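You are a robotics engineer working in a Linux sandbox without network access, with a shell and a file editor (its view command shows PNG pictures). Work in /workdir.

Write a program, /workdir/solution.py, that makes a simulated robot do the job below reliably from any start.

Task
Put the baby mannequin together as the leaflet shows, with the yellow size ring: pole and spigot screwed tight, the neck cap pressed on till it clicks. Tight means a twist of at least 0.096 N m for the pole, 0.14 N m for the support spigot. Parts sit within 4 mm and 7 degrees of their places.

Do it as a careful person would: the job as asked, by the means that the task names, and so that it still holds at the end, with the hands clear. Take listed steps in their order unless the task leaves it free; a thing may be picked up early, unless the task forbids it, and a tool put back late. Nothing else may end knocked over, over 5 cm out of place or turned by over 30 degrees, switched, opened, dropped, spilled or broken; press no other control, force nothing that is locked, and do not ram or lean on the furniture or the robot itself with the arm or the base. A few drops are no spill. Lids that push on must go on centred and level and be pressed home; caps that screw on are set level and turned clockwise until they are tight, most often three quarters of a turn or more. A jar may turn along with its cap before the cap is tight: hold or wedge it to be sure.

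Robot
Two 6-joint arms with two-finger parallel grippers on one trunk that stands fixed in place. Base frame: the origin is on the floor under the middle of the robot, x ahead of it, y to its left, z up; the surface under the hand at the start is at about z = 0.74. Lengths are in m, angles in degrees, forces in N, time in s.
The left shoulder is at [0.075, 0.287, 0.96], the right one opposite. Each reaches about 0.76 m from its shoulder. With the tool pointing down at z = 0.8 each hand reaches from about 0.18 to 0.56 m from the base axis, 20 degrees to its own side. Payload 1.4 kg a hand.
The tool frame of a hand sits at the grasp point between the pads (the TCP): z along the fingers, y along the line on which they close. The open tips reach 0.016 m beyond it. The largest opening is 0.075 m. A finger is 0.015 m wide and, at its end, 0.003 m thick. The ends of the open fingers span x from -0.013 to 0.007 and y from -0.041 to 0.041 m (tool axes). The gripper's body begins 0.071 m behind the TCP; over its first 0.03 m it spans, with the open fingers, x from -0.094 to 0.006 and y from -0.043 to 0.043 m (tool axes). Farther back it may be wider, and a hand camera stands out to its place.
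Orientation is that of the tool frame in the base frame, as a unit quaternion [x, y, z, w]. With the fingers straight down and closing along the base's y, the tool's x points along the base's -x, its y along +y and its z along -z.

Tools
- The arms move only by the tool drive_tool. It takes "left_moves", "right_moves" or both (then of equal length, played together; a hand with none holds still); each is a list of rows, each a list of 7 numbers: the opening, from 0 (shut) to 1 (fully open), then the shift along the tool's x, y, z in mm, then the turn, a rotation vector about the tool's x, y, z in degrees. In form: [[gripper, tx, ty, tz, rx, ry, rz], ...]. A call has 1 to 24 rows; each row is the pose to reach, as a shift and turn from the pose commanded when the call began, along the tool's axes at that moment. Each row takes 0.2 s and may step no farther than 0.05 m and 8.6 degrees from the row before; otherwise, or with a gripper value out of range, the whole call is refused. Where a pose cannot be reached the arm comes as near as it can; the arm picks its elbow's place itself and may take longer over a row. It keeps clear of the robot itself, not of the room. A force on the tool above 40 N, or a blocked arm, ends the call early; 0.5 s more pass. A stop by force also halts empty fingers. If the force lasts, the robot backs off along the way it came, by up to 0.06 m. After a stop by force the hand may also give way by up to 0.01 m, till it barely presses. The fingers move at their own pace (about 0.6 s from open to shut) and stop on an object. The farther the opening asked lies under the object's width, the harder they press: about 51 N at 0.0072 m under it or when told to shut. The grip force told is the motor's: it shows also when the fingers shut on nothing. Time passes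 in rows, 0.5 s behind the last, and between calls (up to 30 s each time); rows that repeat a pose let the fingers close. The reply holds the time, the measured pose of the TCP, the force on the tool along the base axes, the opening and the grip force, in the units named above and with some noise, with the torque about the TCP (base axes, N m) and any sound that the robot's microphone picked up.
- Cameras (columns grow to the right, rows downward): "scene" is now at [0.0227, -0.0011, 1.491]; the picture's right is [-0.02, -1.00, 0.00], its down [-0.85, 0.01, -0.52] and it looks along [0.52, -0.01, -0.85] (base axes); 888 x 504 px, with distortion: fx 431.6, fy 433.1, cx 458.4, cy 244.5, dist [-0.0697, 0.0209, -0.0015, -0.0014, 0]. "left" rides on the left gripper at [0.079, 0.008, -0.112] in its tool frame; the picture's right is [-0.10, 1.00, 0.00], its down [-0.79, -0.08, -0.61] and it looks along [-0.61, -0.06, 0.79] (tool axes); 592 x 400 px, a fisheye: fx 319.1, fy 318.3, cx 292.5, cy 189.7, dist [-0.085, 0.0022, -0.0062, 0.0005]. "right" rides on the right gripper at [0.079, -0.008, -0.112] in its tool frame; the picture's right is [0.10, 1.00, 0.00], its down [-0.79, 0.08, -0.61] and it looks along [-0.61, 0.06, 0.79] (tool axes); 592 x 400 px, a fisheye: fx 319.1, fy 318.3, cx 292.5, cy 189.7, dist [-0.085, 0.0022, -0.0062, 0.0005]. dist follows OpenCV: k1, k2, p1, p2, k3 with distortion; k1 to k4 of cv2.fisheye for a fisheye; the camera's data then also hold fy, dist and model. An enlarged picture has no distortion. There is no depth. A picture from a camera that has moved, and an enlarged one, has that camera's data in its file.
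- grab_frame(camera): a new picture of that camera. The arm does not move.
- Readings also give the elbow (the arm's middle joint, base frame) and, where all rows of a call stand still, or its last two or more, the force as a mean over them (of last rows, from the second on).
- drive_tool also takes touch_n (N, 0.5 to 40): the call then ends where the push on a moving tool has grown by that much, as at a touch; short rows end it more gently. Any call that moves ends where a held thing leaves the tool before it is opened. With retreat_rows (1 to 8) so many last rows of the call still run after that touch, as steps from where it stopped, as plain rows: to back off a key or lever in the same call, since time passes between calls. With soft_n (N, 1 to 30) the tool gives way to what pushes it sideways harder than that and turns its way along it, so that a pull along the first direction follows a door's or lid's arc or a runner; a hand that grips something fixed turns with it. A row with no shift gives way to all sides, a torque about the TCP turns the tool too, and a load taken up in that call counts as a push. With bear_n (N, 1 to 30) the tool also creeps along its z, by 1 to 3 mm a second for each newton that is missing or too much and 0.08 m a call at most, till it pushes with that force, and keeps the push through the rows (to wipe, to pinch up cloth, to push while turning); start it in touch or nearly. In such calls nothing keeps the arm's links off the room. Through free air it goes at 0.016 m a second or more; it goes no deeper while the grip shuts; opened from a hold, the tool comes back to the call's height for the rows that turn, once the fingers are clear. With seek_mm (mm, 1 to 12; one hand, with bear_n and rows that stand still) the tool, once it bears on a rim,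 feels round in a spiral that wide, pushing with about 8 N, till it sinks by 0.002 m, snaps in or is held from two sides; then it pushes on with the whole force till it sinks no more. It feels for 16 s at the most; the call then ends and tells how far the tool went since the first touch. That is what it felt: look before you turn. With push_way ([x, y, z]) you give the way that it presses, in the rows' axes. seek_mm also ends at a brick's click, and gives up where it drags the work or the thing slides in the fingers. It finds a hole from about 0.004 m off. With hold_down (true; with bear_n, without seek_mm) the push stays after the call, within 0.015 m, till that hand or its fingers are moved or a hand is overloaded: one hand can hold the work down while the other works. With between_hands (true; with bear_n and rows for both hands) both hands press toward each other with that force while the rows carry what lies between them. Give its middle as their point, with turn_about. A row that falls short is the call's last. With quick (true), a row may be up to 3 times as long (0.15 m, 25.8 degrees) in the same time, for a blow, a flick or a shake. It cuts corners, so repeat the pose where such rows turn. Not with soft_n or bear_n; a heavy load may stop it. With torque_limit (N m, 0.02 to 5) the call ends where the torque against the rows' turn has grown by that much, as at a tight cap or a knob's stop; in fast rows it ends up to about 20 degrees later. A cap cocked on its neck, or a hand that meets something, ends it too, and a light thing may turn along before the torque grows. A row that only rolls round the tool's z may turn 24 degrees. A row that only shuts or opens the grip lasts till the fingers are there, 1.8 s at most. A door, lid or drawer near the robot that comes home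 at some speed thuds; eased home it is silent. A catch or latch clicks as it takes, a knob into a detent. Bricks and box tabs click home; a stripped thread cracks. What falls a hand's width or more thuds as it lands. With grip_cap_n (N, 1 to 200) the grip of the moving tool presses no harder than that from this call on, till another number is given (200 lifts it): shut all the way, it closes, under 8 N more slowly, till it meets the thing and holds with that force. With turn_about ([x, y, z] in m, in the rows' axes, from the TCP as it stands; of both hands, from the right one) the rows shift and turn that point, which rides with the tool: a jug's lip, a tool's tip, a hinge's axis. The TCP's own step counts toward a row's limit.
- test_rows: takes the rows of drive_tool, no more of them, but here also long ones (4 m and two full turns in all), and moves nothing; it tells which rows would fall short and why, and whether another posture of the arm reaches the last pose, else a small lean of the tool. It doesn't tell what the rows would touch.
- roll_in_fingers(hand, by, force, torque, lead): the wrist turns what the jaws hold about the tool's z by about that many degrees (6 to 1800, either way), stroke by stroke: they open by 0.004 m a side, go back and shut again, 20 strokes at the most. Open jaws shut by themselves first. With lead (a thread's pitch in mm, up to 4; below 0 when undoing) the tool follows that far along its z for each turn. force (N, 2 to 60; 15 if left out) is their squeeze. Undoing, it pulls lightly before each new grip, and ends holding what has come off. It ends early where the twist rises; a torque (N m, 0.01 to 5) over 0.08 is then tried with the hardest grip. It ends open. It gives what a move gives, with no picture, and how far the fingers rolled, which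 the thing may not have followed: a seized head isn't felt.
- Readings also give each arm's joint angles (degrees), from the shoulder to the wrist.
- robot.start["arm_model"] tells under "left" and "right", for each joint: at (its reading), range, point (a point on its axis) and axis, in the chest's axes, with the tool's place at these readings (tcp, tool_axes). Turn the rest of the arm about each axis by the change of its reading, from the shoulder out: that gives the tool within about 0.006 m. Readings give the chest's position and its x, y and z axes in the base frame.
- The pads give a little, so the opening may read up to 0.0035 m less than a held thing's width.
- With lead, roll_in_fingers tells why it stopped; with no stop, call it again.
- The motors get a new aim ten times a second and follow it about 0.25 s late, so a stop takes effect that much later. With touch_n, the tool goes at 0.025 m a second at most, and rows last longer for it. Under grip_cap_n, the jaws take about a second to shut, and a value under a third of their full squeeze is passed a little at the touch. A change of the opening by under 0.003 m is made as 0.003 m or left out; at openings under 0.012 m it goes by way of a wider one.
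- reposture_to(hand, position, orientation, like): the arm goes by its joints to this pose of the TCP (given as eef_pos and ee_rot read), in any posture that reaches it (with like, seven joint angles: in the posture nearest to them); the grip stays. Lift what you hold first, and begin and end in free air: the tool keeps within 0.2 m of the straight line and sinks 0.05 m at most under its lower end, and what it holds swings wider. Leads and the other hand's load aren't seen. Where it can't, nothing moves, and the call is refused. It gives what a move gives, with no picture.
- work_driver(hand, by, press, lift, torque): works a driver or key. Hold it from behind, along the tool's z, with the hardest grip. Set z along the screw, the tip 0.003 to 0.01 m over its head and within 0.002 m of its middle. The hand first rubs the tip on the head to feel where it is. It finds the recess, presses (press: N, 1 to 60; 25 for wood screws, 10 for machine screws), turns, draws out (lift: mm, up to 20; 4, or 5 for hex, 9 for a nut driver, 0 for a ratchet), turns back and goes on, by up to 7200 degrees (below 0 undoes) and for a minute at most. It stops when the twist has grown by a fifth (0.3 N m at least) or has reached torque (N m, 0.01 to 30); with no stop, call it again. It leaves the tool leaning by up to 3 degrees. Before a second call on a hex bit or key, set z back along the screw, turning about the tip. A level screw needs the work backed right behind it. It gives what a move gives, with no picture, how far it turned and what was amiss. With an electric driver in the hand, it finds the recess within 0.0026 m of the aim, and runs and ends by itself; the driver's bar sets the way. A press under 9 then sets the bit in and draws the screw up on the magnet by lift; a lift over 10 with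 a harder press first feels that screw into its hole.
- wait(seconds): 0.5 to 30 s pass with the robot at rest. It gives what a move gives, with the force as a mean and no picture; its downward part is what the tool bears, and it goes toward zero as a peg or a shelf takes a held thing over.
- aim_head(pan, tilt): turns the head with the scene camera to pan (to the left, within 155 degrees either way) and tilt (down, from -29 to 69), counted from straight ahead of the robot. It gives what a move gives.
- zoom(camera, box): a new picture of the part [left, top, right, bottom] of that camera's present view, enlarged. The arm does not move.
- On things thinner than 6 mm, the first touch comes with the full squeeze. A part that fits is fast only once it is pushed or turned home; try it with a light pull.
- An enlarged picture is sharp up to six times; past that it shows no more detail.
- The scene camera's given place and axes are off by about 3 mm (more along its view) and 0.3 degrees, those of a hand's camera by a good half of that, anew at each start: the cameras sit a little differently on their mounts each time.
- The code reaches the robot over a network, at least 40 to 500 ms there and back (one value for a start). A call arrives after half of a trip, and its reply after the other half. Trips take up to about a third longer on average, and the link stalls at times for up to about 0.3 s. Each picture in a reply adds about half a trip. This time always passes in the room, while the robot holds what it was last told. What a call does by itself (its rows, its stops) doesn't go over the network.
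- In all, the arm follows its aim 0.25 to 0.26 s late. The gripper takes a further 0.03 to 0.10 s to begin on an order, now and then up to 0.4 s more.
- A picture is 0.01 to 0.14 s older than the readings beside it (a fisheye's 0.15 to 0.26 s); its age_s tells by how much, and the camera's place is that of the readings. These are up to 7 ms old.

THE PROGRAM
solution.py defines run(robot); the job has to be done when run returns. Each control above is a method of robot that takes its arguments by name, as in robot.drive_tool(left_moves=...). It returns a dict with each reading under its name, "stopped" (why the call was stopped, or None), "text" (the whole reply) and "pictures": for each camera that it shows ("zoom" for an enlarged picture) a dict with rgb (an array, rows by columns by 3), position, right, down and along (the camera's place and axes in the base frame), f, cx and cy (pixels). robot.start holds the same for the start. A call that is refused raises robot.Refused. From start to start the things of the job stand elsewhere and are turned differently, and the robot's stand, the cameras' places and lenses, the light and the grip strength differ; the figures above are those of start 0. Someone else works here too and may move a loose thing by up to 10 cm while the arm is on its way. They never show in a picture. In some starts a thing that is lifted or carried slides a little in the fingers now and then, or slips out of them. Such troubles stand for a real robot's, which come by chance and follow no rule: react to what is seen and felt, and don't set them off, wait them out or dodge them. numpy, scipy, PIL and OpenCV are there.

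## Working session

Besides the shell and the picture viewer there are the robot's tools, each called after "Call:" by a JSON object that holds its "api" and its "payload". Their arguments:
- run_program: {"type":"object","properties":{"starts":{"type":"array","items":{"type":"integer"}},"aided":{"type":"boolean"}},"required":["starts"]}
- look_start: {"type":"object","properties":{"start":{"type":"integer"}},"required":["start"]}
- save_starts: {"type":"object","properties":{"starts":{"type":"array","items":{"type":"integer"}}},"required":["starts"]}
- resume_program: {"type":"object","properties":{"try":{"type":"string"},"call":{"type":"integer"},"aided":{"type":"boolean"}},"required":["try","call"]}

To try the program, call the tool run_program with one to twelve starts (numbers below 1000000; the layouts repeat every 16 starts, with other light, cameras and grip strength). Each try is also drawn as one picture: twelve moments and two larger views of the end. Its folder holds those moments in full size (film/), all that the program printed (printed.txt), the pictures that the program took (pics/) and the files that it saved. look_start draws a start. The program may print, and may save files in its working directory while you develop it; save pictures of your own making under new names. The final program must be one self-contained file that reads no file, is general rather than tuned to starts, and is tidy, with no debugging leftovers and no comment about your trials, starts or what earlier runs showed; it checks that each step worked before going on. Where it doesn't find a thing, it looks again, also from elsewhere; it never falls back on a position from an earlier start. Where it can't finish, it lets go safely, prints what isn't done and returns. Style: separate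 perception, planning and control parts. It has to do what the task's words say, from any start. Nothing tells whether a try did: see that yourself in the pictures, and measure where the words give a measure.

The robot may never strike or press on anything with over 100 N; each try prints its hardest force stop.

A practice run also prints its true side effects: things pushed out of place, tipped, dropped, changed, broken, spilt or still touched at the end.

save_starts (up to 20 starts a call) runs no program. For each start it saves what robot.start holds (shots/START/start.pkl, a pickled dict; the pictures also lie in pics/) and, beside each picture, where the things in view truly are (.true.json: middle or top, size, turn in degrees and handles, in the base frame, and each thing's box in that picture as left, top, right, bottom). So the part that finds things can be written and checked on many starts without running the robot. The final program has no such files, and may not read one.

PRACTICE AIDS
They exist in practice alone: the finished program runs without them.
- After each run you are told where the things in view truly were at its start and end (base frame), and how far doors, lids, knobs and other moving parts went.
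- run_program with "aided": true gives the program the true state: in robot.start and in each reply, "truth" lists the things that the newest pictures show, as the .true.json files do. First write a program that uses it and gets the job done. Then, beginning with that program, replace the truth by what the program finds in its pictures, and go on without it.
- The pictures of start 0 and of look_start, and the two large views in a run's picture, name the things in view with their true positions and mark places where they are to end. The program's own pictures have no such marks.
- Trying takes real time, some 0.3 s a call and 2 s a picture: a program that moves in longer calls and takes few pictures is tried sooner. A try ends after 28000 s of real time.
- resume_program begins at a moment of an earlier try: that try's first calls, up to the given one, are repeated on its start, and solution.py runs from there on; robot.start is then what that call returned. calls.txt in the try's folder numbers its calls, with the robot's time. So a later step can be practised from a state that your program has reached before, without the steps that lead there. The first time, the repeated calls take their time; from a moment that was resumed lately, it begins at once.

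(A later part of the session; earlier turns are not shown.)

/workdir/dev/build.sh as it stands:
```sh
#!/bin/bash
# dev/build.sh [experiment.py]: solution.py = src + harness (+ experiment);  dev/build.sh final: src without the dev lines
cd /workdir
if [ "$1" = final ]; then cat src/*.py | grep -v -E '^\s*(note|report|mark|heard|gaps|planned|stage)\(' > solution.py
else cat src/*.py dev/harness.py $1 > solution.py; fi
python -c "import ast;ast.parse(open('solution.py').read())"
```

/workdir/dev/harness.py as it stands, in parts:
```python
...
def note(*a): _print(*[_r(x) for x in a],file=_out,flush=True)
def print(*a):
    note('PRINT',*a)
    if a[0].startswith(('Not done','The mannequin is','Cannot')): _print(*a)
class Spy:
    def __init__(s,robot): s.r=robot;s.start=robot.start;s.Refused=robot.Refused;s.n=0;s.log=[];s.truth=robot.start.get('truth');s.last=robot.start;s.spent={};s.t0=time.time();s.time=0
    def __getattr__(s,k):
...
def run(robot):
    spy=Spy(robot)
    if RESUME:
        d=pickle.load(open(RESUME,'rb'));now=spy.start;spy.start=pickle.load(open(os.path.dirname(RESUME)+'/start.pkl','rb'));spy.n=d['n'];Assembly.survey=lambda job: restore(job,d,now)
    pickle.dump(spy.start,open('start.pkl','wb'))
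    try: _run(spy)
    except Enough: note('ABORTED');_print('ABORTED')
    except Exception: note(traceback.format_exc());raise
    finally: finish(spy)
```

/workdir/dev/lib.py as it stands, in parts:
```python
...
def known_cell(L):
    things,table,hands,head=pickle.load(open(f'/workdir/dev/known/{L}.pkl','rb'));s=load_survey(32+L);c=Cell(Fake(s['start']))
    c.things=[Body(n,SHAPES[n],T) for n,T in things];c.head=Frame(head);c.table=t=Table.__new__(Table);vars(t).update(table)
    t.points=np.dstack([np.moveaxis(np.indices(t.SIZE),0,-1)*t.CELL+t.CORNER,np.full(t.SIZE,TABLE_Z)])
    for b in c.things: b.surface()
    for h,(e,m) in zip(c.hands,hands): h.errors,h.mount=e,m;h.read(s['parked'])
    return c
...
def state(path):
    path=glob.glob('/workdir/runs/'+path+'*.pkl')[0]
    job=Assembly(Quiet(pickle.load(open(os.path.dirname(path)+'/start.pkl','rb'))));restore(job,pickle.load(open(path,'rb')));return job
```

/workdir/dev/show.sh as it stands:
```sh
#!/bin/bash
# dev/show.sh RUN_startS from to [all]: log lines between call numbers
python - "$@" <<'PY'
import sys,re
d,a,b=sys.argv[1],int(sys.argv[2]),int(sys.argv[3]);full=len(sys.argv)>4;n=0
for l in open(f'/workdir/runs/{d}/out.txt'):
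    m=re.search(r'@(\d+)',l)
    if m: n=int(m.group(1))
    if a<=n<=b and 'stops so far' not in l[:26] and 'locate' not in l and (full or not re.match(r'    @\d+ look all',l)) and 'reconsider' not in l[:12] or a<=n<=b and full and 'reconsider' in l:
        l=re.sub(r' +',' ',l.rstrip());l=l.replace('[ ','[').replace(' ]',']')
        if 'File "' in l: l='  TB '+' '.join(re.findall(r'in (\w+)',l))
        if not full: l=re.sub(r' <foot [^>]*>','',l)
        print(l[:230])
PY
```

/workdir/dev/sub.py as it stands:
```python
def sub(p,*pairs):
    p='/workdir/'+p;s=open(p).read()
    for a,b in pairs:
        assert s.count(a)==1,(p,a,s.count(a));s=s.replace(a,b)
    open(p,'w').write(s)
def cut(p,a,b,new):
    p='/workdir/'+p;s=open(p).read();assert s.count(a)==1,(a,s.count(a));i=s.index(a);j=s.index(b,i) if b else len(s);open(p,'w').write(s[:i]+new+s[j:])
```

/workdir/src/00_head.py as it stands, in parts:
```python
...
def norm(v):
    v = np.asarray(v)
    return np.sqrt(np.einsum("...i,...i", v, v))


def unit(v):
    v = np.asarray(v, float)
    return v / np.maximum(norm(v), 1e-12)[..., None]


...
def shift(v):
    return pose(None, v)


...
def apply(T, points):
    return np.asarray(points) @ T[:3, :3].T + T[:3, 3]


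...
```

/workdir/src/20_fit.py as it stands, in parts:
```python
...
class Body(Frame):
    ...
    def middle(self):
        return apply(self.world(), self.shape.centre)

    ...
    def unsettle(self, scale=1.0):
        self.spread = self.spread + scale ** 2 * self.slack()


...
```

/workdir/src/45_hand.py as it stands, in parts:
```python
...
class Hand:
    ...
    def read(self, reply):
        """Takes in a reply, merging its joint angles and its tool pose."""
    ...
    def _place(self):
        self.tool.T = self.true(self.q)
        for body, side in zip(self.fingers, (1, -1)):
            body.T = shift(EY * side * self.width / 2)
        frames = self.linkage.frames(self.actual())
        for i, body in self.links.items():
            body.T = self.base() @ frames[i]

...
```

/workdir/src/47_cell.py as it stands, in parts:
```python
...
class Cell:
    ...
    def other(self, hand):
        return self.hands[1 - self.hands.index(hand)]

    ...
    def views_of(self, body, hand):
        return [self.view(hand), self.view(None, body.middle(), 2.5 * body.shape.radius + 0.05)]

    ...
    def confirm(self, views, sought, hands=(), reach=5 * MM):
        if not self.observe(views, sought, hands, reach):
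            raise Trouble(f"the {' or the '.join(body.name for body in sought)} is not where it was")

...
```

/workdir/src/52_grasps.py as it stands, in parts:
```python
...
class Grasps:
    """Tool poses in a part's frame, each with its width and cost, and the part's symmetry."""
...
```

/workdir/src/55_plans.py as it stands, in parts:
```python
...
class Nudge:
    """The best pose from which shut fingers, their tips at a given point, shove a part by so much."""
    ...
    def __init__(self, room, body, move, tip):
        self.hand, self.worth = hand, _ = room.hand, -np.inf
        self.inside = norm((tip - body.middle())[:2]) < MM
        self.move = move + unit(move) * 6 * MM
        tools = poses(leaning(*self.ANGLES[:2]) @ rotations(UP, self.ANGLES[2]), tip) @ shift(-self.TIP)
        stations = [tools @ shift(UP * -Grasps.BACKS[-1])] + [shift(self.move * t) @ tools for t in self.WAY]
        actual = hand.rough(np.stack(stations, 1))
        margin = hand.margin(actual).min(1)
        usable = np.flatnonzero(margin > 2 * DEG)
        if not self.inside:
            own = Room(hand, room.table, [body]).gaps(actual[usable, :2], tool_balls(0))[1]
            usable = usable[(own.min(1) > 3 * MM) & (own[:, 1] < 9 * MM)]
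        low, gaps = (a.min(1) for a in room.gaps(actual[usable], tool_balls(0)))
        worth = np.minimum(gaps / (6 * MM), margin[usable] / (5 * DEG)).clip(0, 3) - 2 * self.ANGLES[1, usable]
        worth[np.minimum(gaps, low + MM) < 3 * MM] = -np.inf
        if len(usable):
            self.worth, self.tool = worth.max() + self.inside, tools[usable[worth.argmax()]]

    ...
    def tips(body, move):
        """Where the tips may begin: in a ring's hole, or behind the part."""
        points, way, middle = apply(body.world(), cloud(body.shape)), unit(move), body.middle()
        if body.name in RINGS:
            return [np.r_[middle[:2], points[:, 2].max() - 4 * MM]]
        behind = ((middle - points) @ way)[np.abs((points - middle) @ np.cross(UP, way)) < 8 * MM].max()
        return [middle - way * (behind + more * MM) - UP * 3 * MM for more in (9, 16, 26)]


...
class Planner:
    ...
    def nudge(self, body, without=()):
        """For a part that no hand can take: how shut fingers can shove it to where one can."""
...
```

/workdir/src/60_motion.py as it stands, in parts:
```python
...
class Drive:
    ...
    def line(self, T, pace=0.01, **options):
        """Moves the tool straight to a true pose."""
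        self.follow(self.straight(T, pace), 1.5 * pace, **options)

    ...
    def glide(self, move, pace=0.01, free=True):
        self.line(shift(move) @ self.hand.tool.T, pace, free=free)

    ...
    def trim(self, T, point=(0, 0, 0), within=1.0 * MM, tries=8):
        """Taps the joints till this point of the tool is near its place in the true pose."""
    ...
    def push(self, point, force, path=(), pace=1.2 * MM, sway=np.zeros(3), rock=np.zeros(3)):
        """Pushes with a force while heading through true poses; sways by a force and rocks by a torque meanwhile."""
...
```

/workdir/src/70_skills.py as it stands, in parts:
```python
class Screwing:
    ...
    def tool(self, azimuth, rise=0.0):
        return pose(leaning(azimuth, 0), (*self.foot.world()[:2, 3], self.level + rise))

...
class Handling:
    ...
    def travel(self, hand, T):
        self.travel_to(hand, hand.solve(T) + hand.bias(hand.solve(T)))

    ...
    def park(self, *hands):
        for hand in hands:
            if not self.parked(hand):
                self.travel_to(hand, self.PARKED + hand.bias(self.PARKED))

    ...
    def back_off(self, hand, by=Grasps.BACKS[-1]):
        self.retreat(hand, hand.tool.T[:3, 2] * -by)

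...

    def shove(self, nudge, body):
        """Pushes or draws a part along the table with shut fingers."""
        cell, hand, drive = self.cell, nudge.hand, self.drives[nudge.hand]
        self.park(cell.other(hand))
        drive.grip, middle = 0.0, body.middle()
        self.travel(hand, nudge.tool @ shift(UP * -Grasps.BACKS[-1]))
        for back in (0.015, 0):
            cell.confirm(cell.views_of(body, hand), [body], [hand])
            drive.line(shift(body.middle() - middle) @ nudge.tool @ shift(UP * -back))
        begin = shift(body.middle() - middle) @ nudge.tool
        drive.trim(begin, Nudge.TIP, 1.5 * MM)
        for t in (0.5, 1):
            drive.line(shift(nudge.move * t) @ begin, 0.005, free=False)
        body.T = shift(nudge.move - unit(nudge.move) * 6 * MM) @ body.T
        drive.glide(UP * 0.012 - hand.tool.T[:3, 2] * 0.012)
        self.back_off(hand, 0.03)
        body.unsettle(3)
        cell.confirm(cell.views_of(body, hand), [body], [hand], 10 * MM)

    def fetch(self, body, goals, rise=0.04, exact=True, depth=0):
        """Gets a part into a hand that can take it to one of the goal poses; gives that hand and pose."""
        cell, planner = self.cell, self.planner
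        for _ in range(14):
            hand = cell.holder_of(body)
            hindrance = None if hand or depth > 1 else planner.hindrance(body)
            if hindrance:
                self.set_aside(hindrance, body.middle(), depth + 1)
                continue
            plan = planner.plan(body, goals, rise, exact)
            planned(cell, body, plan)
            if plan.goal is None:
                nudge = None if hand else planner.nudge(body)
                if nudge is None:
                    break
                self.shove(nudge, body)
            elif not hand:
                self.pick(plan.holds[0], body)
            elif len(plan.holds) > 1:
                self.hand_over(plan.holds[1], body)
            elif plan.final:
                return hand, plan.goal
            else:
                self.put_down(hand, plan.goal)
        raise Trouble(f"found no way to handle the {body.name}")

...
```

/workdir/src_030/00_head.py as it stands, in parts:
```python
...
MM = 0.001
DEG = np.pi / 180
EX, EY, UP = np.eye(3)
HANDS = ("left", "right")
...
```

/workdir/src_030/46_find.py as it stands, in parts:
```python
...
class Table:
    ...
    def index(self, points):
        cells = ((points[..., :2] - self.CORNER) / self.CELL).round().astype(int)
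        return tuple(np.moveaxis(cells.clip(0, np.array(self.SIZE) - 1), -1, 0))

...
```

Call:
{"api": "run_program", "payload": {"starts": [64,68,69,71,73,74,75,76,77,79], "aided": true}}

```text
start 64: the program crashed; ended at 81 s after 40 calls; force stops 0; side effects: none; picture: runs/031_start64/film.png
truly, at the start (base frame, m): mannequin foot middle [0.409, 0.007, 0.756], turned 81.0 degrees; cover ring middle [0.497, -0.16, 0.746], turned -68.0 degrees; yellow size ring middle [0.408, -0.484, 0.749], turned 152.0 degrees; hip piece middle [0.462, 0.229, 0.807], turned -91.0 degrees; waist piece middle [0.61, 0.21, 0.787], turned 86.0 degrees; chest piece middle [0.45, 0.413, 0.809], turned 167.0 degrees; neck piece middle [0.362, -0.368, 0.761], turned 148.0 degrees; mannequin arm middle [0.601, -0.433, 0.763], turned 52.0 degrees; mannequin arm middle [0.546, 0.045, 0.762], turned -38.0 degrees; pole middle [0.419, -0.164, 0.749], turned -9.0 degrees; support spigot middle [0.61, -0.113, 0.752], turned 59.0 degrees; neck cap middle [0.511, -0.36, 0.753], turned -85.0 degrees; peg board middle [0.36, -0.222, 0.752], turned -83.0 degrees; blue size ring middle [0.472, -0.29, 0.749], turned -90.0 degrees; arm holder middle [0.63, -0.234, 0.817], turned -88.0 degrees
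truly, at the end (base frame, m): mannequin foot middle [0.409, 0.007, 0.756], turned 81.0 degrees; cover ring middle [0.497, -0.16, 0.746], turned -68.0 degrees; yellow size ring middle [0.408, -0.484, 0.749], turned 152.0 degrees; hip piece middle [0.462, 0.229, 0.807], turned -91.0 degrees; waist piece middle [0.61, 0.21, 0.787], turned 86.0 degrees; chest piece middle [0.45, 0.413, 0.809], turned 167.0 degrees; neck piece middle [0.362, -0.368, 0.761], turned 148.0 degrees; mannequin arm middle [0.601, -0.433, 0.763], turned 52.0 degrees; mannequin arm middle [0.546, 0.045, 0.762], turned -38.0 degrees; pole middle [0.419, -0.164, 0.749], turned -9.0 degrees; support spigot middle [0.61, -0.113, 0.752], turned 59.0 degrees; neck cap middle [0.511, -0.36, 0.753], turned -85.0 degrees; peg board middle [0.36, -0.222, 0.752], turned -83.0 degrees; blue size ring middle [0.472, -0.29, 0.749], turned -90.0 degrees
Traceback (most recent call last):
  File "solution.py", line 3080, in run
    try: _run(spy)
         ~~~~^^^^^
  File "solution.py", line 2987, in run
    assembly.run()
    ~~~~~~~~~~~~^^
  File "solution.py", line 2963, in run
    stage(self, step)
    ~~~~~^^^^^^^^^^^^
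  File "solution.py", line 3058, in stage
    r.troubles=getattr(r,'troubles',0)+(name=='trouble')
               ~~~~~~~~~~~~~~~~~~~~~~~^^~~~~~~~~~~~~~~~~
TypeError: unsupported operand type(s) for +: 'function' and 'bool'

start 68: the program crashed; ended at 81 s after 41 calls; force stops 0; side effects: none; picture: runs/031_start68/film.png
truly, at the start (base frame, m): mannequin foot middle [0.494, 0.128, 0.756], turned 95.0 degrees; cover ring middle [0.733, 0.037, 0.746], turned -103.0 degrees; yellow size ring middle [0.346, 0.039, 0.749], turned 95.0 degrees; hip piece middle [0.399, 0.347, 0.807], turned -80.0 degrees; waist piece middle [0.567, 0.359, 0.787], turned -84.0 degrees; chest piece middle [0.463, 0.579, 0.809], turned 14.0 degrees; neck piece middle [0.575, -0.28, 0.761], turned 77.0 degrees; mannequin arm middle [0.461, -0.253, 0.762], turned -145.0 degrees; mannequin arm middle [0.468, -0.111, 0.761], turned -24.0 degrees; pole middle [0.311, 0.229, 0.749], turned 38.0 degrees; support spigot middle [0.692, 0.1, 0.752], turned 84.0 degrees; neck cap middle [0.497, -0.305, 0.753], turned 83.0 degrees; peg board middle [0.379, -0.09, 0.752], turned -91.0 degrees; blue size ring middle [0.472, -0.19, 0.749], turned -90.0 degrees; arm holder middle [0.561, -0.149, 0.817], turned -85.0 degrees
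truly, at the end (base frame, m): mannequin foot middle [0.494, 0.128, 0.756], turned 95.0 degrees; cover ring middle [0.733, 0.037, 0.746], turned -103.0 degrees; yellow size ring middle [0.346, 0.039, 0.749], turned 95.0 degrees; hip piece middle [0.399, 0.347, 0.807], turned -80.0 degrees; waist piece middle [0.567, 0.359, 0.787], turned -84.0 degrees; chest piece middle [0.463, 0.579, 0.809], turned 14.0 degrees; neck piece middle [0.575, -0.28, 0.761], turned 77.0 degrees; mannequin arm middle [0.461, -0.253, 0.762], turned -145.0 degrees; mannequin arm middle [0.468, -0.111, 0.761], turned -24.0 degrees; pole middle [0.311, 0.229, 0.749], turned 38.0 degrees; support spigot middle [0.692, 0.1, 0.752], turned 84.0 degrees; neck cap middle [0.497, -0.305, 0.753], turned 83.0 degrees
Traceback (most recent call last):
  File "solution.py", line 3080, in run
    try: _run(spy)
         ~~~~^^^^^
  File "solution.py", line 2987, in run
    assembly.run()
    ~~~~~~~~~~~~^^
  File "solution.py", line 2963, in run
    stage(self, step)
    ~~~~~^^^^^^^^^^^^
  File "solution.py", line 3058, in stage
    r.troubles=getattr(r,'troubles',0)+(name=='trouble')
               ~~~~~~~~~~~~~~~~~~~~~~~^^~~~~~~~~~~~~~~~~
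TypeError: unsupported operand type(s) for +: 'function' and 'bool'

start 69: the program crashed; ended at 68 s after 40 calls; force stops 0; side effects: none; picture: runs/031_start69/film.png
truly, at the start (base frame, m): mannequin foot middle [0.5, 0.12, 0.756], turned -90.0 degrees; cover ring middle [0.354, 0.022, 0.746], turned 27.0 degrees; yellow size ring middle [0.683, 0.089, 0.749], turned -60.0 degrees; hip piece middle [0.4, 0.34, 0.807], turned -80.0 degrees; waist piece middle [0.575, 0.347, 0.787], turned -104.0 degrees; chest piece middle [0.566, 0.549, 0.809], turned 45.0 degrees; neck piece middle [0.709, -0.109, 0.761], turned 80.0 degrees; mannequin arm middle [0.558, -0.34, 0.762], turned 72.0 degrees; mannequin arm middle [0.492, -0.115, 0.763], turned 109.0 degrees; pole middle [0.412, -0.167, 0.761], turned -152.0 degrees; support spigot middle [0.613, -0.022, 0.752], turned -14.0 degrees; neck cap middle [0.488, -0.379, 0.753], turned 115.0 degrees; peg board middle [0.39, -0.118, 0.752], turned -96.0 degrees; blue size ring middle [0.478, -0.201, 0.749], turned -101.0 degrees; arm holder middle [0.571, -0.136, 0.817], turned -92.0 degrees
truly, at the end (base frame, m): mannequin foot middle [0.5, 0.12, 0.756], turned -90.0 degrees; cover ring middle [0.354, 0.022, 0.746], turned 27.0 degrees; yellow size ring middle [0.683, 0.089, 0.749], turned -60.0 degrees; hip piece middle [0.4, 0.34, 0.807], turned -80.0 degrees; waist piece middle [0.575, 0.347, 0.787], turned -104.0 degrees; chest piece middle [0.566, 0.549, 0.809], turned 45.0 degrees; neck piece middle [0.709, -0.109, 0.761], turned 80.0 degrees; mannequin arm middle [0.558, -0.34, 0.762], turned 72.0 degrees; mannequin arm middle [0.492, -0.115, 0.763], turned 109.0 degrees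; pole middle [0.412, -0.167, 0.761], turned -152.0 degrees; support spigot middle [0.613, -0.022, 0.752], turned -14.0 degrees; neck cap middle [0.488, -0.379, 0.753], turned 115.0 degrees
Traceback (most recent call last):
  File "solution.py", line 3080, in run
    try: _run(spy)
         ~~~~^^^^^
  File "solution.py", line 2987, in run
    assembly.run()
    ~~~~~~~~~~~~^^
  File "solution.py", line 2963, in run
    stage(self, step)
    ~~~~~^^^^^^^^^^^^
  File "solution.py", line 3058, in stage
    r.troubles=getattr(r,'troubles',0)+(name=='trouble')
               ~~~~~~~~~~~~~~~~~~~~~~~^^~~~~~~~~~~~~~~~~
TypeError: unsupported operand type(s) for +: 'function' and 'bool'

start 71: the program crashed; ended at 70 s after 40 calls; force stops 0; side effects: none; picture: runs/031_start71/film.png
truly, at the start (base frame, m): mannequin foot middle [0.559, 0.179, 0.756], turned 86.0 degrees; cover ring middle [0.422, -0.192, 0.746], turned 153.0 degrees; yellow size ring middle [0.739, -0.131, 0.749], turned 28.0 degrees; hip piece middle [0.456, 0.374, 0.807], turned -80.0 degrees; waist piece middle [0.608, 0.393, 0.787], turned -87.0 degrees; chest piece middle [0.526, 0.592, 0.809], turned -34.0 degrees; neck piece middle [0.47, -0.293, 0.761], turned -149.0 degrees; mannequin arm middle [0.64, 0.026, 0.764], turned -96.0 degrees; mannequin arm middle [0.555, -0.028, 0.764], turned 28.0 degrees; pole middle [0.391, 0.188, 0.749], turned -110.0 degrees; support spigot middle [0.456, -0.13, 0.752], turned -81.0 degrees; neck cap middle [0.567, -0.229, 0.753], turned 102.0 degrees; peg board middle [0.436, -0.037, 0.752], turned -87.0 degrees; blue size ring middle [0.522, -0.14, 0.749], turned -90.0 degrees
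truly, at the end (base frame, m): mannequin foot middle [0.559, 0.179, 0.756], turned 86.0 degrees; cover ring middle [0.422, -0.192, 0.746], turned 153.0 degrees; yellow size ring middle [0.739, -0.131, 0.749], turned 28.0 degrees; hip piece middle [0.456, 0.374, 0.807], turned -80.0 degrees; waist piece middle [0.608, 0.393, 0.787], turned -87.0 degrees; chest piece middle [0.526, 0.592, 0.809], turned -34.0 degrees; neck piece middle [0.47, -0.293, 0.761], turned -149.0 degrees; mannequin arm middle [0.64, 0.026, 0.764], turned -96.0 degrees; mannequin arm middle [0.555, -0.028, 0.764], turned 28.0 degrees; pole middle [0.391, 0.188, 0.749], turned -110.0 degrees; support spigot middle [0.456, -0.13, 0.752], turned -81.0 degrees; neck cap middle [0.567, -0.229, 0.753], turned 102.0 degrees
Traceback (most recent call last):
  File "solution.py", line 3080, in run
    try: _run(spy)
         ~~~~^^^^^
  File "solution.py", line 2987, in run
    assembly.run()
    ~~~~~~~~~~~~^^
  File "solution.py", line 2963, in run
    stage(self, step)
    ~~~~~^^^^^^^^^^^^
  File "solution.py", line 3058, in stage
    r.troubles=getattr(r,'troubles',0)+(name=='trouble')
               ~~~~~~~~~~~~~~~~~~~~~~~^^~~~~~~~~~~~~~~~~
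TypeError: unsupported operand type(s) for +: 'function' and 'bool'

start 73: the program crashed; ended at 68 s after 40 calls; force stops 0; side effects: none; picture: runs/031_start73/film.png
truly, at the start (base frame, m): mannequin foot middle [0.504, 0.062, 0.756], turned -99.0 degrees; cover ring middle [0.677, 0.091, 0.746], turned 112.0 degrees; yellow size ring middle [0.346, 0.111, 0.749], turned -87.0 degrees; hip piece middle [0.409, 0.366, 0.807], turned -86.0 degrees; waist piece middle [0.604, 0.301, 0.787], turned 155.0 degrees; chest piece middle [0.584, 0.506, 0.809], turned -55.0 degrees; neck piece middle [0.367, -0.261, 0.761], turned -94.0 degrees; mannequin arm middle [0.614, -0.322, 0.762], turned -141.0 degrees; mannequin arm middle [0.629, -0.094, 0.761], turned -45.0 degrees; pole middle [0.424, -0.185, 0.749], turned 157.0 degrees; support spigot middle [0.601, -0.035, 0.752], turned 59.0 degrees; neck cap middle [0.368, -0.389, 0.753], turned -99.0 degrees; peg board middle [0.351, -0.111, 0.752], turned -90.0 degrees; blue size ring middle [0.442, -0.211, 0.749], turned -90.0 degrees; arm holder middle [0.651, -0.174, 0.817], turned -58.0 degrees
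truly, at the end (base frame, m): mannequin foot middle [0.504, 0.062, 0.756], turned -99.0 degrees; cover ring middle [0.677, 0.091, 0.746], turned 112.0 degrees; yellow size ring middle [0.346, 0.111, 0.749], turned -87.0 degrees; hip piece middle [0.409, 0.366, 0.807], turned -86.0 degrees; waist piece middle [0.604, 0.301, 0.787], turned 155.0 degrees; chest piece middle [0.584, 0.506, 0.809], turned -55.0 degrees; neck piece middle [0.367, -0.261, 0.761], turned -94.0 degrees; mannequin arm middle [0.614, -0.322, 0.762], turned -141.0 degrees; mannequin arm middle [0.629, -0.094, 0.761], turned -45.0 degrees; pole middle [0.424, -0.185, 0.749], turned 157.0 degrees; support spigot middle [0.601, -0.035, 0.752], turned 59.0 degrees; neck cap middle [0.368, -0.389, 0.753], turned -99.0 degrees
Traceback (most recent call last):
  File "solution.py", line 3080, in run
    try: _run(spy)
         ~~~~^^^^^
  File "solution.py", line 2987, in run
    assembly.run()
    ~~~~~~~~~~~~^^
  File "solution.py", line 2963, in run
    stage(self, step)
    ~~~~~^^^^^^^^^^^^
  File "solution.py", line 3058, in stage
    r.troubles=getattr(r,'troubles',0)+(name=='trouble')
               ~~~~~~~~~~~~~~~~~~~~~~~^^~~~~~~~~~~~~~~~~
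TypeError: unsupported operand type(s) for +: 'function' and 'bool'

start 74: the program crashed; ended at 82 s after 40 calls; force stops 0; side effects: none; picture: runs/031_start74/film.png
truly, at the start (base frame, m): mannequin foot middle [0.471, 0.12, 0.756], turned 179.0 degrees; cover ring middle [0.632, 0.173, 0.746], turned -161.0 degrees; yellow size ring middle [0.598, -0.34, 0.749], turned 140.0 degrees; hip piece middle [0.405, 0.323, 0.807], turned -88.0 degrees; waist piece middle [0.573, 0.324, 0.787], turned -9.0 degrees; chest piece middle [0.484, 0.575, 0.809], turned 42.0 degrees; neck piece middle [0.4, -0.34, 0.761], turned 38.0 degrees; mannequin arm middle [0.631, -0.267, 0.761], turned 153.0 degrees; mannequin arm middle [0.693, -0.014, 0.763], turned 4.0 degrees; pole middle [0.324, -0.26, 0.749], turned -12.0 degrees; support spigot middle [0.529, -0.306, 0.752], turned 131.0 degrees; neck cap middle [0.671, -0.326, 0.753], turned 1.0 degrees; peg board middle [0.382, -0.09, 0.752], turned -90.0 degrees; blue size ring middle [0.564, -0.223, 0.749], turned -67.0 degrees; arm holder middle [0.635, -0.138, 0.817], turned -67.0 degrees
truly, at the end (base frame, m): mannequin foot middle [0.471, 0.12, 0.756], turned 179.0 degrees; cover ring middle [0.632, 0.173, 0.746], turned -161.0 degrees; yellow size ring middle [0.598, -0.34, 0.749], turned 140.0 degrees; hip piece middle [0.405, 0.323, 0.807], turned -88.0 degrees; waist piece middle [0.573, 0.324, 0.787], turned -9.0 degrees; chest piece middle [0.484, 0.575, 0.809], turned 42.0 degrees; neck piece middle [0.4, -0.34, 0.761], turned 38.0 degrees; mannequin arm middle [0.631, -0.267, 0.761], turned 153.0 degrees; mannequin arm middle [0.693, -0.014, 0.763], turned 4.0 degrees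; pole middle [0.324, -0.26, 0.749], turned -12.0 degrees; support spigot middle [0.529, -0.306, 0.752], turned 131.0 degrees; neck cap middle [0.671, -0.326, 0.753], turned 1.0 degrees
Traceback (most recent call last):
  File "solution.py", line 3080, in run
    try: _run(spy)
         ~~~~^^^^^
  File "solution.py", line 2987, in run
    assembly.run()
    ~~~~~~~~~~~~^^
  File "solution.py", line 2963, in run
    stage(self, step)
    ~~~~~^^^^^^^^^^^^
  File "solution.py", line 3058, in stage
    r.troubles=getattr(r,'troubles',0)+(name=='trouble')
               ~~~~~~~~~~~~~~~~~~~~~~~^^~~~~~~~~~~~~~~~~
TypeError: unsupported operand type(s) for +: 'function' and 'bool'

start 75: the program crashed; ended at 69 s after 40 calls; force stops 0; side effects: none; picture: runs/031_start75/film.png
truly, at the start (base frame, m): mannequin foot middle [0.384, 0.008, 0.756], turned 76.0 degrees; cover ring middle [0.454, -0.147, 0.746], turned -92.0 degrees; yellow size ring middle [0.483, -0.456, 0.749], turned -16.0 degrees; hip piece middle [0.472, 0.216, 0.807], turned -100.0 degrees; waist piece middle [0.645, 0.004, 0.787], turned -47.0 degrees; chest piece middle [0.473, 0.379, 0.809], turned 178.0 degrees; neck piece middle [0.464, -0.352, 0.761], turned -179.0 degrees; mannequin arm middle [0.603, -0.13, 0.763], turned -128.0 degrees; mannequin arm middle [0.449, -0.072, 0.763], turned 101.0 degrees; support spigot middle [0.582, -0.396, 0.752], turned -52.0 degrees; neck cap middle [0.365, -0.441, 0.753], turned -168.0 degrees; peg board middle [0.372, -0.189, 0.752], turned -88.0 degrees; blue size ring middle [0.472, -0.29, 0.749], turned -90.0 degrees; arm holder middle [0.562, -0.232, 0.817], turned -88.0 degrees
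truly, at the end (base frame, m): mannequin foot middle [0.384, 0.008, 0.756], turned 76.0 degrees; cover ring middle [0.454, -0.147, 0.746], turned -92.0 degrees; yellow size ring middle [0.483, -0.456, 0.749], turned -16.0 degrees; hip piece middle [0.472, 0.216, 0.807], turned -100.0 degrees; waist piece middle [0.645, 0.004, 0.787], turned -47.0 degrees; chest piece middle [0.473, 0.379, 0.809], turned 178.0 degrees; neck piece middle [0.464, -0.352, 0.761], turned -179.0 degrees; mannequin arm middle [0.603, -0.13, 0.763], turned -128.0 degrees; mannequin arm middle [0.449, -0.072, 0.763], turned 101.0 degrees; pole middle [0.66, -0.271, 0.749], turned -139.0 degrees; support spigot middle [0.582, -0.396, 0.752], turned -52.0 degrees; neck cap middle [0.365, -0.441, 0.753], turned -168.0 degrees
Traceback (most recent call last):
  File "solution.py", line 3080, in run
    try: _run(spy)
         ~~~~^^^^^
  File "solution.py", line 2987, in run
    assembly.run()
    ~~~~~~~~~~~~^^
  File "solution.py", line 2963, in run
    stage(self, step)
    ~~~~~^^^^^^^^^^^^
  File "solution.py", line 3058, in stage
    r.troubles=getattr(r,'troubles',0)+(name=='trouble')
               ~~~~~~~~~~~~~~~~~~~~~~~^^~~~~~~~~~~~~~~~~
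TypeError: unsupported operand type(s) for +: 'function' and 'bool'

start 76: the program crashed; ended at 74 s after 40 calls; force stops 0; side effects: none; picture: runs/031_start76/film.png
truly, at the start (base frame, m): mannequin foot middle [0.508, 0.225, 0.756], turned 5.0 degrees; cover ring middle [0.347, 0.228, 0.746], turned 176.0 degrees; yellow size ring middle [0.585, 0.086, 0.749], turned -106.0 degrees; hip piece middle [0.395, 0.421, 0.807], turned -78.0 degrees; waist piece middle [0.586, 0.43, 0.787], turned -163.0 degrees; chest piece middle [0.382, 0.604, 0.809], turned 17.0 degrees; neck piece middle [0.391, -0.253, 0.761], turned -157.0 degrees; mannequin arm middle [0.566, -0.169, 0.766], turned -51.0 degrees; mannequin arm middle [0.513, -0.078, 0.761], turned 26.0 degrees; pole middle [0.507, -0.2, 0.749], turned -158.0 degrees; support spigot middle [0.358, 0.284, 0.752], turned 118.0 degrees; neck cap middle [0.572, -0.244, 0.753], turned -123.0 degrees; returns tray middle [0.54, -0.63, 0.775], turned -86.0 degrees
truly, at the end (base frame, m): mannequin foot middle [0.508, 0.225, 0.756], turned 5.0 degrees; cover ring middle [0.347, 0.228, 0.746], turned 176.0 degrees; yellow size ring middle [0.585, 0.086, 0.749], turned -106.0 degrees; hip piece middle [0.395, 0.421, 0.807], turned -78.0 degrees; waist piece middle [0.586, 0.43, 0.787], turned -163.0 degrees; chest piece middle [0.382, 0.604, 0.809], turned 17.0 degrees; neck piece middle [0.391, -0.253, 0.761], turned -157.0 degrees; mannequin arm middle [0.566, -0.169, 0.766], turned -51.0 degrees; mannequin arm middle [0.513, -0.078, 0.761], turned 26.0 degrees; pole middle [0.507, -0.2, 0.749], turned -158.0 degrees; support spigot middle [0.358, 0.284, 0.752], turned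 118.0 degrees; neck cap middle [0.572, -0.244, 0.753], turned -123.0 degrees; returns tray middle [0.54, -0.63, 0.775], turned -86.0 degrees
Traceback (most recent call last):
  File "solution.py", line 3080, in run
    try: _run(spy)
         ~~~~^^^^^
  File "solution.py", line 2987, in run
    assembly.run()
    ~~~~~~~~~~~~^^
  File "solution.py", line 2963, in run
    stage(self, step)
    ~~~~~^^^^^^^^^^^^
  File "solution.py", line 3058, in stage
    r.troubles=getattr(r,'troubles',0)+(name=='trouble')
               ~~~~~~~~~~~~~~~~~~~~~~~^^~~~~~~~~~~~~~~~~
TypeError: unsupported operand type(s) for +: 'function' and 'bool'

start 77: the program crashed; ended at 72 s after 40 calls; force stops 0; side effects: none; picture: runs/031_start77/film.png
truly, at the start (base frame, m): mannequin foot middle [0.55, 0.12, 0.756], turned -90.0 degrees; cover ring middle [0.406, 0.054, 0.746], turned -18.0 degrees; yellow size ring middle [0.535, -0.077, 0.749], turned -23.0 degrees; hip piece middle [0.452, 0.33, 0.807], turned -84.0 degrees; waist piece middle [0.65, 0.321, 0.787], turned -129.0 degrees; chest piece middle [0.546, 0.555, 0.809], turned -150.0 degrees; neck piece middle [0.409, -0.219, 0.761], turned -100.0 degrees; mannequin arm middle [0.692, -0.309, 0.762], turned 130.0 degrees; mannequin arm middle [0.702, 0.04, 0.762], turned -106.0 degrees; pole middle [0.385, 0.003, 0.749], turned 136.0 degrees; support spigot middle [0.465, -0.067, 0.758], turned -45.0 degrees; neck cap middle [0.487, -0.314, 0.753], turned 108.0 degrees; peg board middle [0.416, -0.093, 0.752], turned -91.0 degrees; blue size ring middle [0.522, -0.19, 0.749], turned -90.0 degrees; arm holder middle [0.664, -0.158, 0.817], turned -105.0 degrees
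truly, at the end (base frame, m): mannequin foot middle [0.55, 0.12, 0.756], turned -90.0 degrees; cover ring middle [0.406, 0.054, 0.746], turned -18.0 degrees; yellow size ring middle [0.535, -0.077, 0.749], turned -23.0 degrees; hip piece middle [0.452, 0.33, 0.807], turned -84.0 degrees; waist piece middle [0.65, 0.321, 0.787], turned -129.0 degrees; chest piece middle [0.546, 0.555, 0.809], turned -150.0 degrees; neck piece middle [0.409, -0.219, 0.761], turned -100.0 degrees; mannequin arm middle [0.692, -0.309, 0.762], turned 130.0 degrees; mannequin arm middle [0.702, 0.04, 0.762], turned -106.0 degrees; pole middle [0.385, 0.003, 0.749], turned 136.0 degrees; support spigot middle [0.465, -0.067, 0.758], turned -45.0 degrees; neck cap middle [0.487, -0.314, 0.753], turned 108.0 degrees
Traceback (most recent call last):
  File "solution.py", line 3080, in run
    try: _run(spy)
         ~~~~^^^^^
  File "solution.py", line 2987, in run
    assembly.run()
    ~~~~~~~~~~~~^^
  File "solution.py", line 2963, in run
    stage(self, step)
    ~~~~~^^^^^^^^^^^^
  File "solution.py", line 3058, in stage
    r.troubles=getattr(r,'troubles',0)+(name=='trouble')
               ~~~~~~~~~~~~~~~~~~~~~~~^^~~~~~~~~~~~~~~~~
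TypeError: unsupported operand type(s) for +: 'function' and 'bool'

start 79: the program crashed; ended at 89 s after 41 calls; force stops 0; side effects: none; picture: runs/031_start79/film.png
truly, at the start (base frame, m): mannequin foot middle [0.454, 0.017, 0.756], turned -178.0 degrees; cover ring middle [0.697, -0.17, 0.746], turned 123.0 degrees; yellow size ring middle [0.385, -0.383, 0.749], turned 176.0 degrees; hip piece middle [0.469, 0.278, 0.807], turned 87.0 degrees; waist piece middle [0.646, 0.153, 0.787], turned 93.0 degrees; chest piece middle [0.496, 0.458, 0.809], turned -165.0 degrees; neck piece middle [0.451, -0.426, 0.761], turned 173.0 degrees; mannequin arm middle [0.565, -0.031, 0.762], turned 30.0 degrees; mannequin arm middle [0.475, -0.285, 0.761], turned -101.0 degrees; pole middle [0.528, -0.393, 0.749], turned 116.0 degrees; support spigot middle [0.317, -0.217, 0.752], turned 167.0 degrees; neck cap middle [0.552, -0.486, 0.753], turned 167.0 degrees; peg board middle [0.381, -0.24, 0.752], turned -90.0 degrees; arm holder middle [0.514, -0.199, 0.817], turned -123.0 degrees; blue size ring middle [0.472, -0.34, 0.749], turned -90.0 degrees
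truly, at the end (base frame, m): mannequin foot middle [0.454, 0.017, 0.756], turned -178.0 degrees; cover ring middle [0.697, -0.17, 0.746], turned 123.0 degrees; yellow size ring middle [0.385, -0.383, 0.749], turned 176.0 degrees; hip piece middle [0.469, 0.278, 0.807], turned 87.0 degrees; waist piece middle [0.646, 0.153, 0.787], turned 93.0 degrees; chest piece middle [0.496, 0.458, 0.809], turned -165.0 degrees; neck piece middle [0.451, -0.426, 0.761], turned 173.0 degrees; mannequin arm middle [0.565, -0.031, 0.762], turned 30.0 degrees; mannequin arm middle [0.475, -0.285, 0.761], turned -101.0 degrees; pole middle [0.528, -0.393, 0.749], turned 116.0 degrees; support spigot middle [0.317, -0.217, 0.752], turned 167.0 degrees; neck cap middle [0.552, -0.486, 0.753], turned 167.0 degrees; blue size ring middle [0.472, -0.34, 0.749], turned -90.0 degrees; peg board middle [0.381, -0.24, 0.752], turned -90.0 degrees
Traceback (most recent call last):
  File "solution.py", line 3080, in run
    try: _run(spy)
         ~~~~^^^^^
  File "solution.py", line 2987, in run
    assembly.run()
    ~~~~~~~~~~~~^^
  File "solution.py", line 2963, in run
    stage(self, step)
    ~~~~~^^^^^^^^^^^^
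  File "solution.py", line 3058, in stage
    r.troubles=getattr(r,'troubles',0)+(name=='trouble')
               ~~~~~~~~~~~~~~~~~~~~~~~^^~~~~~~~~~~~~~~~~
TypeError: unsupported operand type(s) for +: 'function' and 'bool'
```

```bash
cd /workdir && python - <<'E'
import sys;sys.path.insert(0,'dev')
from sub import *
sub('dev/harness.py',("r.troubles=getattr(r,'troubles',0)+(name=='trouble')","r.troubles+=name=='trouble'"),("s.n=0;s.log=[]","s.n=0;s.troubles=0;s.log=[]"),
("except Exception: note(traceback.format_exc());raise","except Exception as e: note(traceback.format_exc());_print('CRASH',repr(e))"))
E
echo 'MAX_MINUTES=5' > exp/smoke.py; dev/build.sh exp/smoke.py
```

```text
(no output)
```

Call:
{"api": "run_program", "payload": {"starts": [68], "aided": true}}

```text
start 68: the program ran to its end; ended at 261 s after 136 calls; force stops 0; side effects: none; picture: runs/032_start68/film.png
truly, at the start (base frame, m): mannequin foot middle [0.494, 0.128, 0.756], turned 95.0 degrees; cover ring middle [0.733, 0.037, 0.746], turned -103.0 degrees; yellow size ring middle [0.346, 0.039, 0.749], turned 95.0 degrees; hip piece middle [0.399, 0.347, 0.807], turned -80.0 degrees; waist piece middle [0.567, 0.359, 0.787], turned -84.0 degrees; chest piece middle [0.463, 0.579, 0.809], turned 14.0 degrees; neck piece middle [0.575, -0.28, 0.761], turned 77.0 degrees; mannequin arm middle [0.461, -0.253, 0.762], turned -145.0 degrees; mannequin arm middle [0.468, -0.111, 0.761], turned -24.0 degrees; pole middle [0.311, 0.229, 0.749], turned 38.0 degrees; support spigot middle [0.692, 0.1, 0.752], turned 84.0 degrees; neck cap middle [0.497, -0.305, 0.753], turned 83.0 degrees; peg board middle [0.379, -0.09, 0.752], turned -91.0 degrees; blue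 size ring middle [0.472, -0.19, 0.749], turned -90.0 degrees; arm holder middle [0.561, -0.149, 0.817], turned -85.0 degrees
truly, at the end (base frame, m): mannequin foot middle [0.416, 0.147, 0.756], turned 82.0 degrees; cover ring middle [0.716, 0.04, 0.746], turned -104.0 degrees; yellow size ring middle [0.346, 0.039, 0.749], turned 95.0 degrees; hip piece middle [0.399, 0.347, 0.807], turned -80.0 degrees; chest piece middle [0.463, 0.579, 0.809], turned 14.0 degrees; neck piece middle [0.575, -0.28, 0.761], turned 77.0 degrees; mannequin arm middle [0.461, -0.253, 0.762], turned -145.0 degrees; mannequin arm middle [0.468, -0.111, 0.761], turned -24.0 degrees; pole middle [0.311, 0.229, 0.749], turned 38.0 degrees; support spigot middle [0.692, 0.1, 0.752], turned 84.0 degrees; neck cap middle [0.497, -0.305, 0.753], turned 83.0 degrees; arm holder middle [0.561, -0.149, 0.817], turned -85.0 degrees; peg board middle [0.379, -0.09, 0.752], turned -91.0 degrees; blue size ring middle [0.472, -0.19, 0.749], turned -90.0 degrees
ABORTED
```

```bash
cd /workdir && dev/show.sh 032_start68 38 400 | cut -c1-200 | head -60
```

```text
===== cover1 @41 sim 84 real 123 cpu 42
plan foot @48 cpu43 0.13 ['l w24 t15'] True [427 142 741]
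 trimmed [0.27 -0.7 0.53 -0.28 -1.06 6.05]
 width 23.6 23.6 52.7
plan foot @59 cpu45 0.02 ['l w26 t11'] True [427 142 741]
 put down [-7.01 -11. -1.71 -37.78 20.56 -1.3]
plan cover @70 cpu49 inf [] False False
 @73 look* all 0.68 l1.4 cover [0.76, 0.2] n61 d6.0/2.3 <cover [733 37 746] y-103 t0 err [4.5 3.7 0.] t0>
 @91 look DENIED all 0.14 l4.5 cover [0.0, 0.0] n0 d0.6/0.0 <cover [725 37 746] y-103 t0 err [-87.4 3.6 0.2] t0>
 @91 look* DENIED all 0.12 l4.4 cover [0.02, 0.04] n6 d26.7/1.5 <cover [725 37 746] y-103 t0 err [-62.6 -5.8 0.6] t0>
PRINT The cover: the cover is not where it was.
  TB fetch confirm
===== trouble @91 sim 189 real 248 cpu 53
===== cover1 @94 sim 203 real 259 cpu 54
 @101 look DENIED all 0.00 cover [0.0] n0 d0.5/0.0 <cover [725 37 746] y-103 t0 err [-87.4 3.5 0.2] t0>
 @101 look* DENIED all 0.00 cover [0.0] n0 d0.9/0.0 <cover [725 37 746] y-103 t0 err [-87.1 3.6 0.2] t0>
 @114 look DENIED all 0.00 cover [0.0] n0 d0.7/0.0 <cover [725 37 746] y-103 t0 err [-88.1 2.5 0.2] t0>
 @114 look* DENIED all 0.00 cover [0.0] n0 d0.8/0.1 <cover [725 37 746] y-103 t0 err [-88.1 2.4 0.2] t0>
stray <cover [725 37 746] y-103 t0 err [-87.8 3.2 0.2] t0>
 seek 1 ['<cover [725 37 746] y-103 t0 err [-0.4 0.3 0.] t0>']
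plan cover @114 cpu58 inf [] False False
 @118 look* all 0.72 l4.7 cover [0.76, 0.52] n65 d1.5/3.6 <cover [725 37 746] y-103 t0 err [0.8 0.3 -0.8] t0>
 @136 look DENIED all 0.11 l3.0 cover [0.0, 0.0] n0 d8.9/0.0 <cover [716 40 746] y-104 t0 err [-83. 15.1 0.1] t0>
 @136 look* DENIED all 0.13 l3.2 cover [0.08, 0.03] n11 d28.0/0.4 <cover [716 40 746] y-104 t0 err [-61.1 11.2 0.8] t0>
PRINT The cover: the cover is not where it was.
  TB fetch confirm
===== trouble @136 sim 260 real 334 cpu 62
ABORTED
END sim 260.1 real 334 cpu 62 MB 391 {'drive_tool': (60, 168), 'aim_head': (1, 1), 'grab_frame': (28, 50), 'zoom': (47, 53)}
```

```bash
cd /workdir && export OMP_NUM_THREADS=1; cat > dev/track.py <<'E'
import sys;sys.path.insert(0,'/workdir/dev')
from lib import *
np.set_printoptions(precision=1,suppress=True,linewidth=200)
run,name,a,b=sys.argv[1],sys.argv[2],int(sys.argv[3]),int(sys.argv[4])
f=min(glob.glob(f'/workdir/runs/{run}/state_*'),key=lambda p:abs(int(p.split('state_')[1][:4])-b));job=state(f[14:-4]);h=job.cell.hands[HANDS.index(name)];h.load=None;e=h.errors.copy()
for n,k,ar,r in pickle.load(open(f'/workdir/runs/{run}/log.pkl','rb')):
    if a<=n<=b and name+'_moves' in ar:
        h.read(r);h.errors=e.copy();h._place();print(n,len(ar[name+'_moves']),'tip',apply(h.tool.T,UP*.016)*1e3,'q',h.q/DEG,'F',h.force,'w',round(h.width*1e3,1),r['stopped'] or '')
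E
python dev/track.py 032_start68 left 74 91; python dev/track.py 032_start68 left 119 136 | tail -6; ls runs/032_start68/*.jpg | tail -14 | head -5
```

```text
74 7 tip [726.8  46.3 759.9] q [ 21.3  80.8  53.8 -13.5  80.6 -90.6] F [-1.6  0.7  0. ] w 0.0 
77 6 tip [740.   39.8 753.7] q [ 21.5  86.9  42.   -8.   80.7 -90.3] F [-1.5  1.4  1.3] w 0.0 
78 4 tip [738.7  40.8 750.6] q [ 21.4  86.9  42.5  -8.2  80.6 -90.4] F [-0.2 -0.2  0. ] w 0.0 
79 2 tip [738.3  40.5 750.4] q [ 21.4  86.8  42.7  -8.3  80.4 -90.4] F [ 1.6 -1.5  0.2] w 0.0 
80 2 tip [738.6  39.9 752. ] q [ 21.4  86.6  43.   -8.9  80.3 -90.5] F [ 2.2 -0.9 -0.1] w 0.0 
81 2 tip [739.5  39.3 753.8] q [ 21.4  86.6  43.   -9.4  80.3 -90.5] F [ 1.8 -1.  -1.4] w 0.0 
82 4 tip [739.   38.2 750.9] q [ 21.5  87.2  42.6  -9.3  80.  -90.5] F [ 0.1 -1.   0.4] w 0.0 
83 4 tip [739.1  38.8 751. ] q [ 21.5  87.1  42.6  -9.4  80.2 -90.4] F [-0.5 -0.3 -0.5] w 0.0 
84 4 tip [738.2  40.1 750. ] q [ 21.5  86.8  43.3  -9.6  80.7 -90.4] F [ 3.2 -1.4 -1.3] w 0.0 
85 2 tip [738.2  40.  750.2] q [ 21.6  86.8  43.3  -9.7  80.7 -90.3] F [ 3.2 -1.2 -1.6] w 0.0 
86 17 tip [685.4  39.5 749.5] q [ 23.9  74.1  71.3 -24.4  82.9 -89.1] F [ 0.9 -0.1 -0.2] w 0.0 
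87 14 tip [632.5  39.8 749. ] q [ 26.3  66.5  90.2 -35.8  84.9 -87.8] F [0.2 0.7 0.2] w 0.0 
88 6 tip [624.   44.3 772. ] q [ 26.2  61.6  95.6 -37.1  84.8 -87.8] F [-0.4  0.2 -0.6] w 0.0 
89 7 tip [600.6  57.  787.1] q [ 26.   55.7 105.1 -41.   84.6 -87.9] F [ 1.  -0.2 -0.9] w 0.0 
129 2 tip [728.7  37.1 750.9] q [ 21.8  84.4  48.4 -12.1  80.6 -90.3] F [ 2.3 -0.7 -1. ] w 0.0 
130 2 tip [728.8  37.3 750.9] q [ 21.8  84.4  48.4 -12.1  80.5 -90.4] F [ 2.2 -0.4 -1. ] w 0.0 
131 16 tip [676.3  52.  747.5] q [ 22.8  72.4  76.2 -27.5  81.9 -89.8] F [-0.2  0.5 -0.5] w 0.0 
132 14 tip [624.9  64.6 747.5] q [ 23.9  64.8  95.3 -38.9  83.  -89.1] F [-1.1  0.3 -0.4] w 0.0 
133 6 tip [616.6  68.5 768.7] q [ 23.8  60.2 100.1 -39.9  82.9 -89.2] F [2.2 0.  0.3] w 0.0 
134 7 tip [592.1  80.9 782.4] q [ 23.5  54.7 109.4 -43.9  82.6 -89.5] F [-0.6 -0.5  0.4] w 0.0 
runs/032_start68/0073_cover.jpg
runs/032_start68/0073_cover_wide.jpg
runs/032_start68/0076_cover.jpg
runs/032_start68/0091_cover.jpg
runs/032_start68/0091_cover_wide.jpg
```

```bash
cd /workdir && python - <<'E'
import sys;sys.path.insert(0,'dev')
from sub import *
cut('src/70_skills.py','    def shove(','    def fetch(','''    def shove(self, nudge, body):
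        """Pushes a part along the table with shut fingers, or presses on a ring and draws it."""
        cell, hand, drive = self.cell, nudge.hand, self.drives[nudge.hand]
        self.park(cell.other(hand))
        drive.grip, start = 0.0, shift(UP * 6 * MM * nudge.on_top - body.middle()) @ nudge.tool
        self.travel(hand, shift(body.middle()) @ start @ shift(UP * -Grasps.BACKS[-1]))
        for back in (0.015, 0):
            cell.confirm(cell.views_of(body, hand), [body], [hand])
            drive.line(shift(body.middle()) @ start @ shift(UP * -back))
        start = shift(body.middle()) @ start
        drive.trim(start, Nudge.TIP, 2 * MM, 5)
        if nudge.on_top:
            drive.push(Nudge.TIP, -2 * UP, [shift(UP * -8 * MM) @ start])
        for t in np.linspace(0, 1, int(norm(nudge.move) / 0.03) + 2)[1:]:
            T = shift(nudge.move * t) @ start
            if nudge.on_top:
                drive.push(Nudge.TIP, -2.5 * UP, [shift(UP * (hand.tool.T - T)[2, 3]) @ T], 3 * MM)
            else:
                drive.line(T, 0.005, free=False)
        body.T = shift(nudge.move - unit(nudge.move) * 6 * MM) @ body.T
        drive.glide(UP * 0.012 - hand.tool.T[:3, 2] * 0.012, free=False)
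        self.back_off(hand, 0.03)
        body.unsettle(3)
        cell.confirm(cell.views_of(body, hand), [body], [hand], 10 * MM)

''')
sub('src/55_plans.py',('self.inside = norm(','self.on_top = norm('),('if not self.inside:','if not self.on_top:'),('worth.max() + self.inside','worth.max() + self.on_top'),('points[:, 2].max() - 4 * MM','points[:, 2].max() - 2 * MM'))
E
dev/build.sh; python dev/lint.py
```

```text
unknown attrs ['dirname', 'format_exc', 'fromarray', 'getcwd', 'getrusage', 'grab_frame', 'new', 'paste', 'process_time', 'ru_maxrss', 'zoom']
unused ['START', '__getattr__', 'on_level']
```

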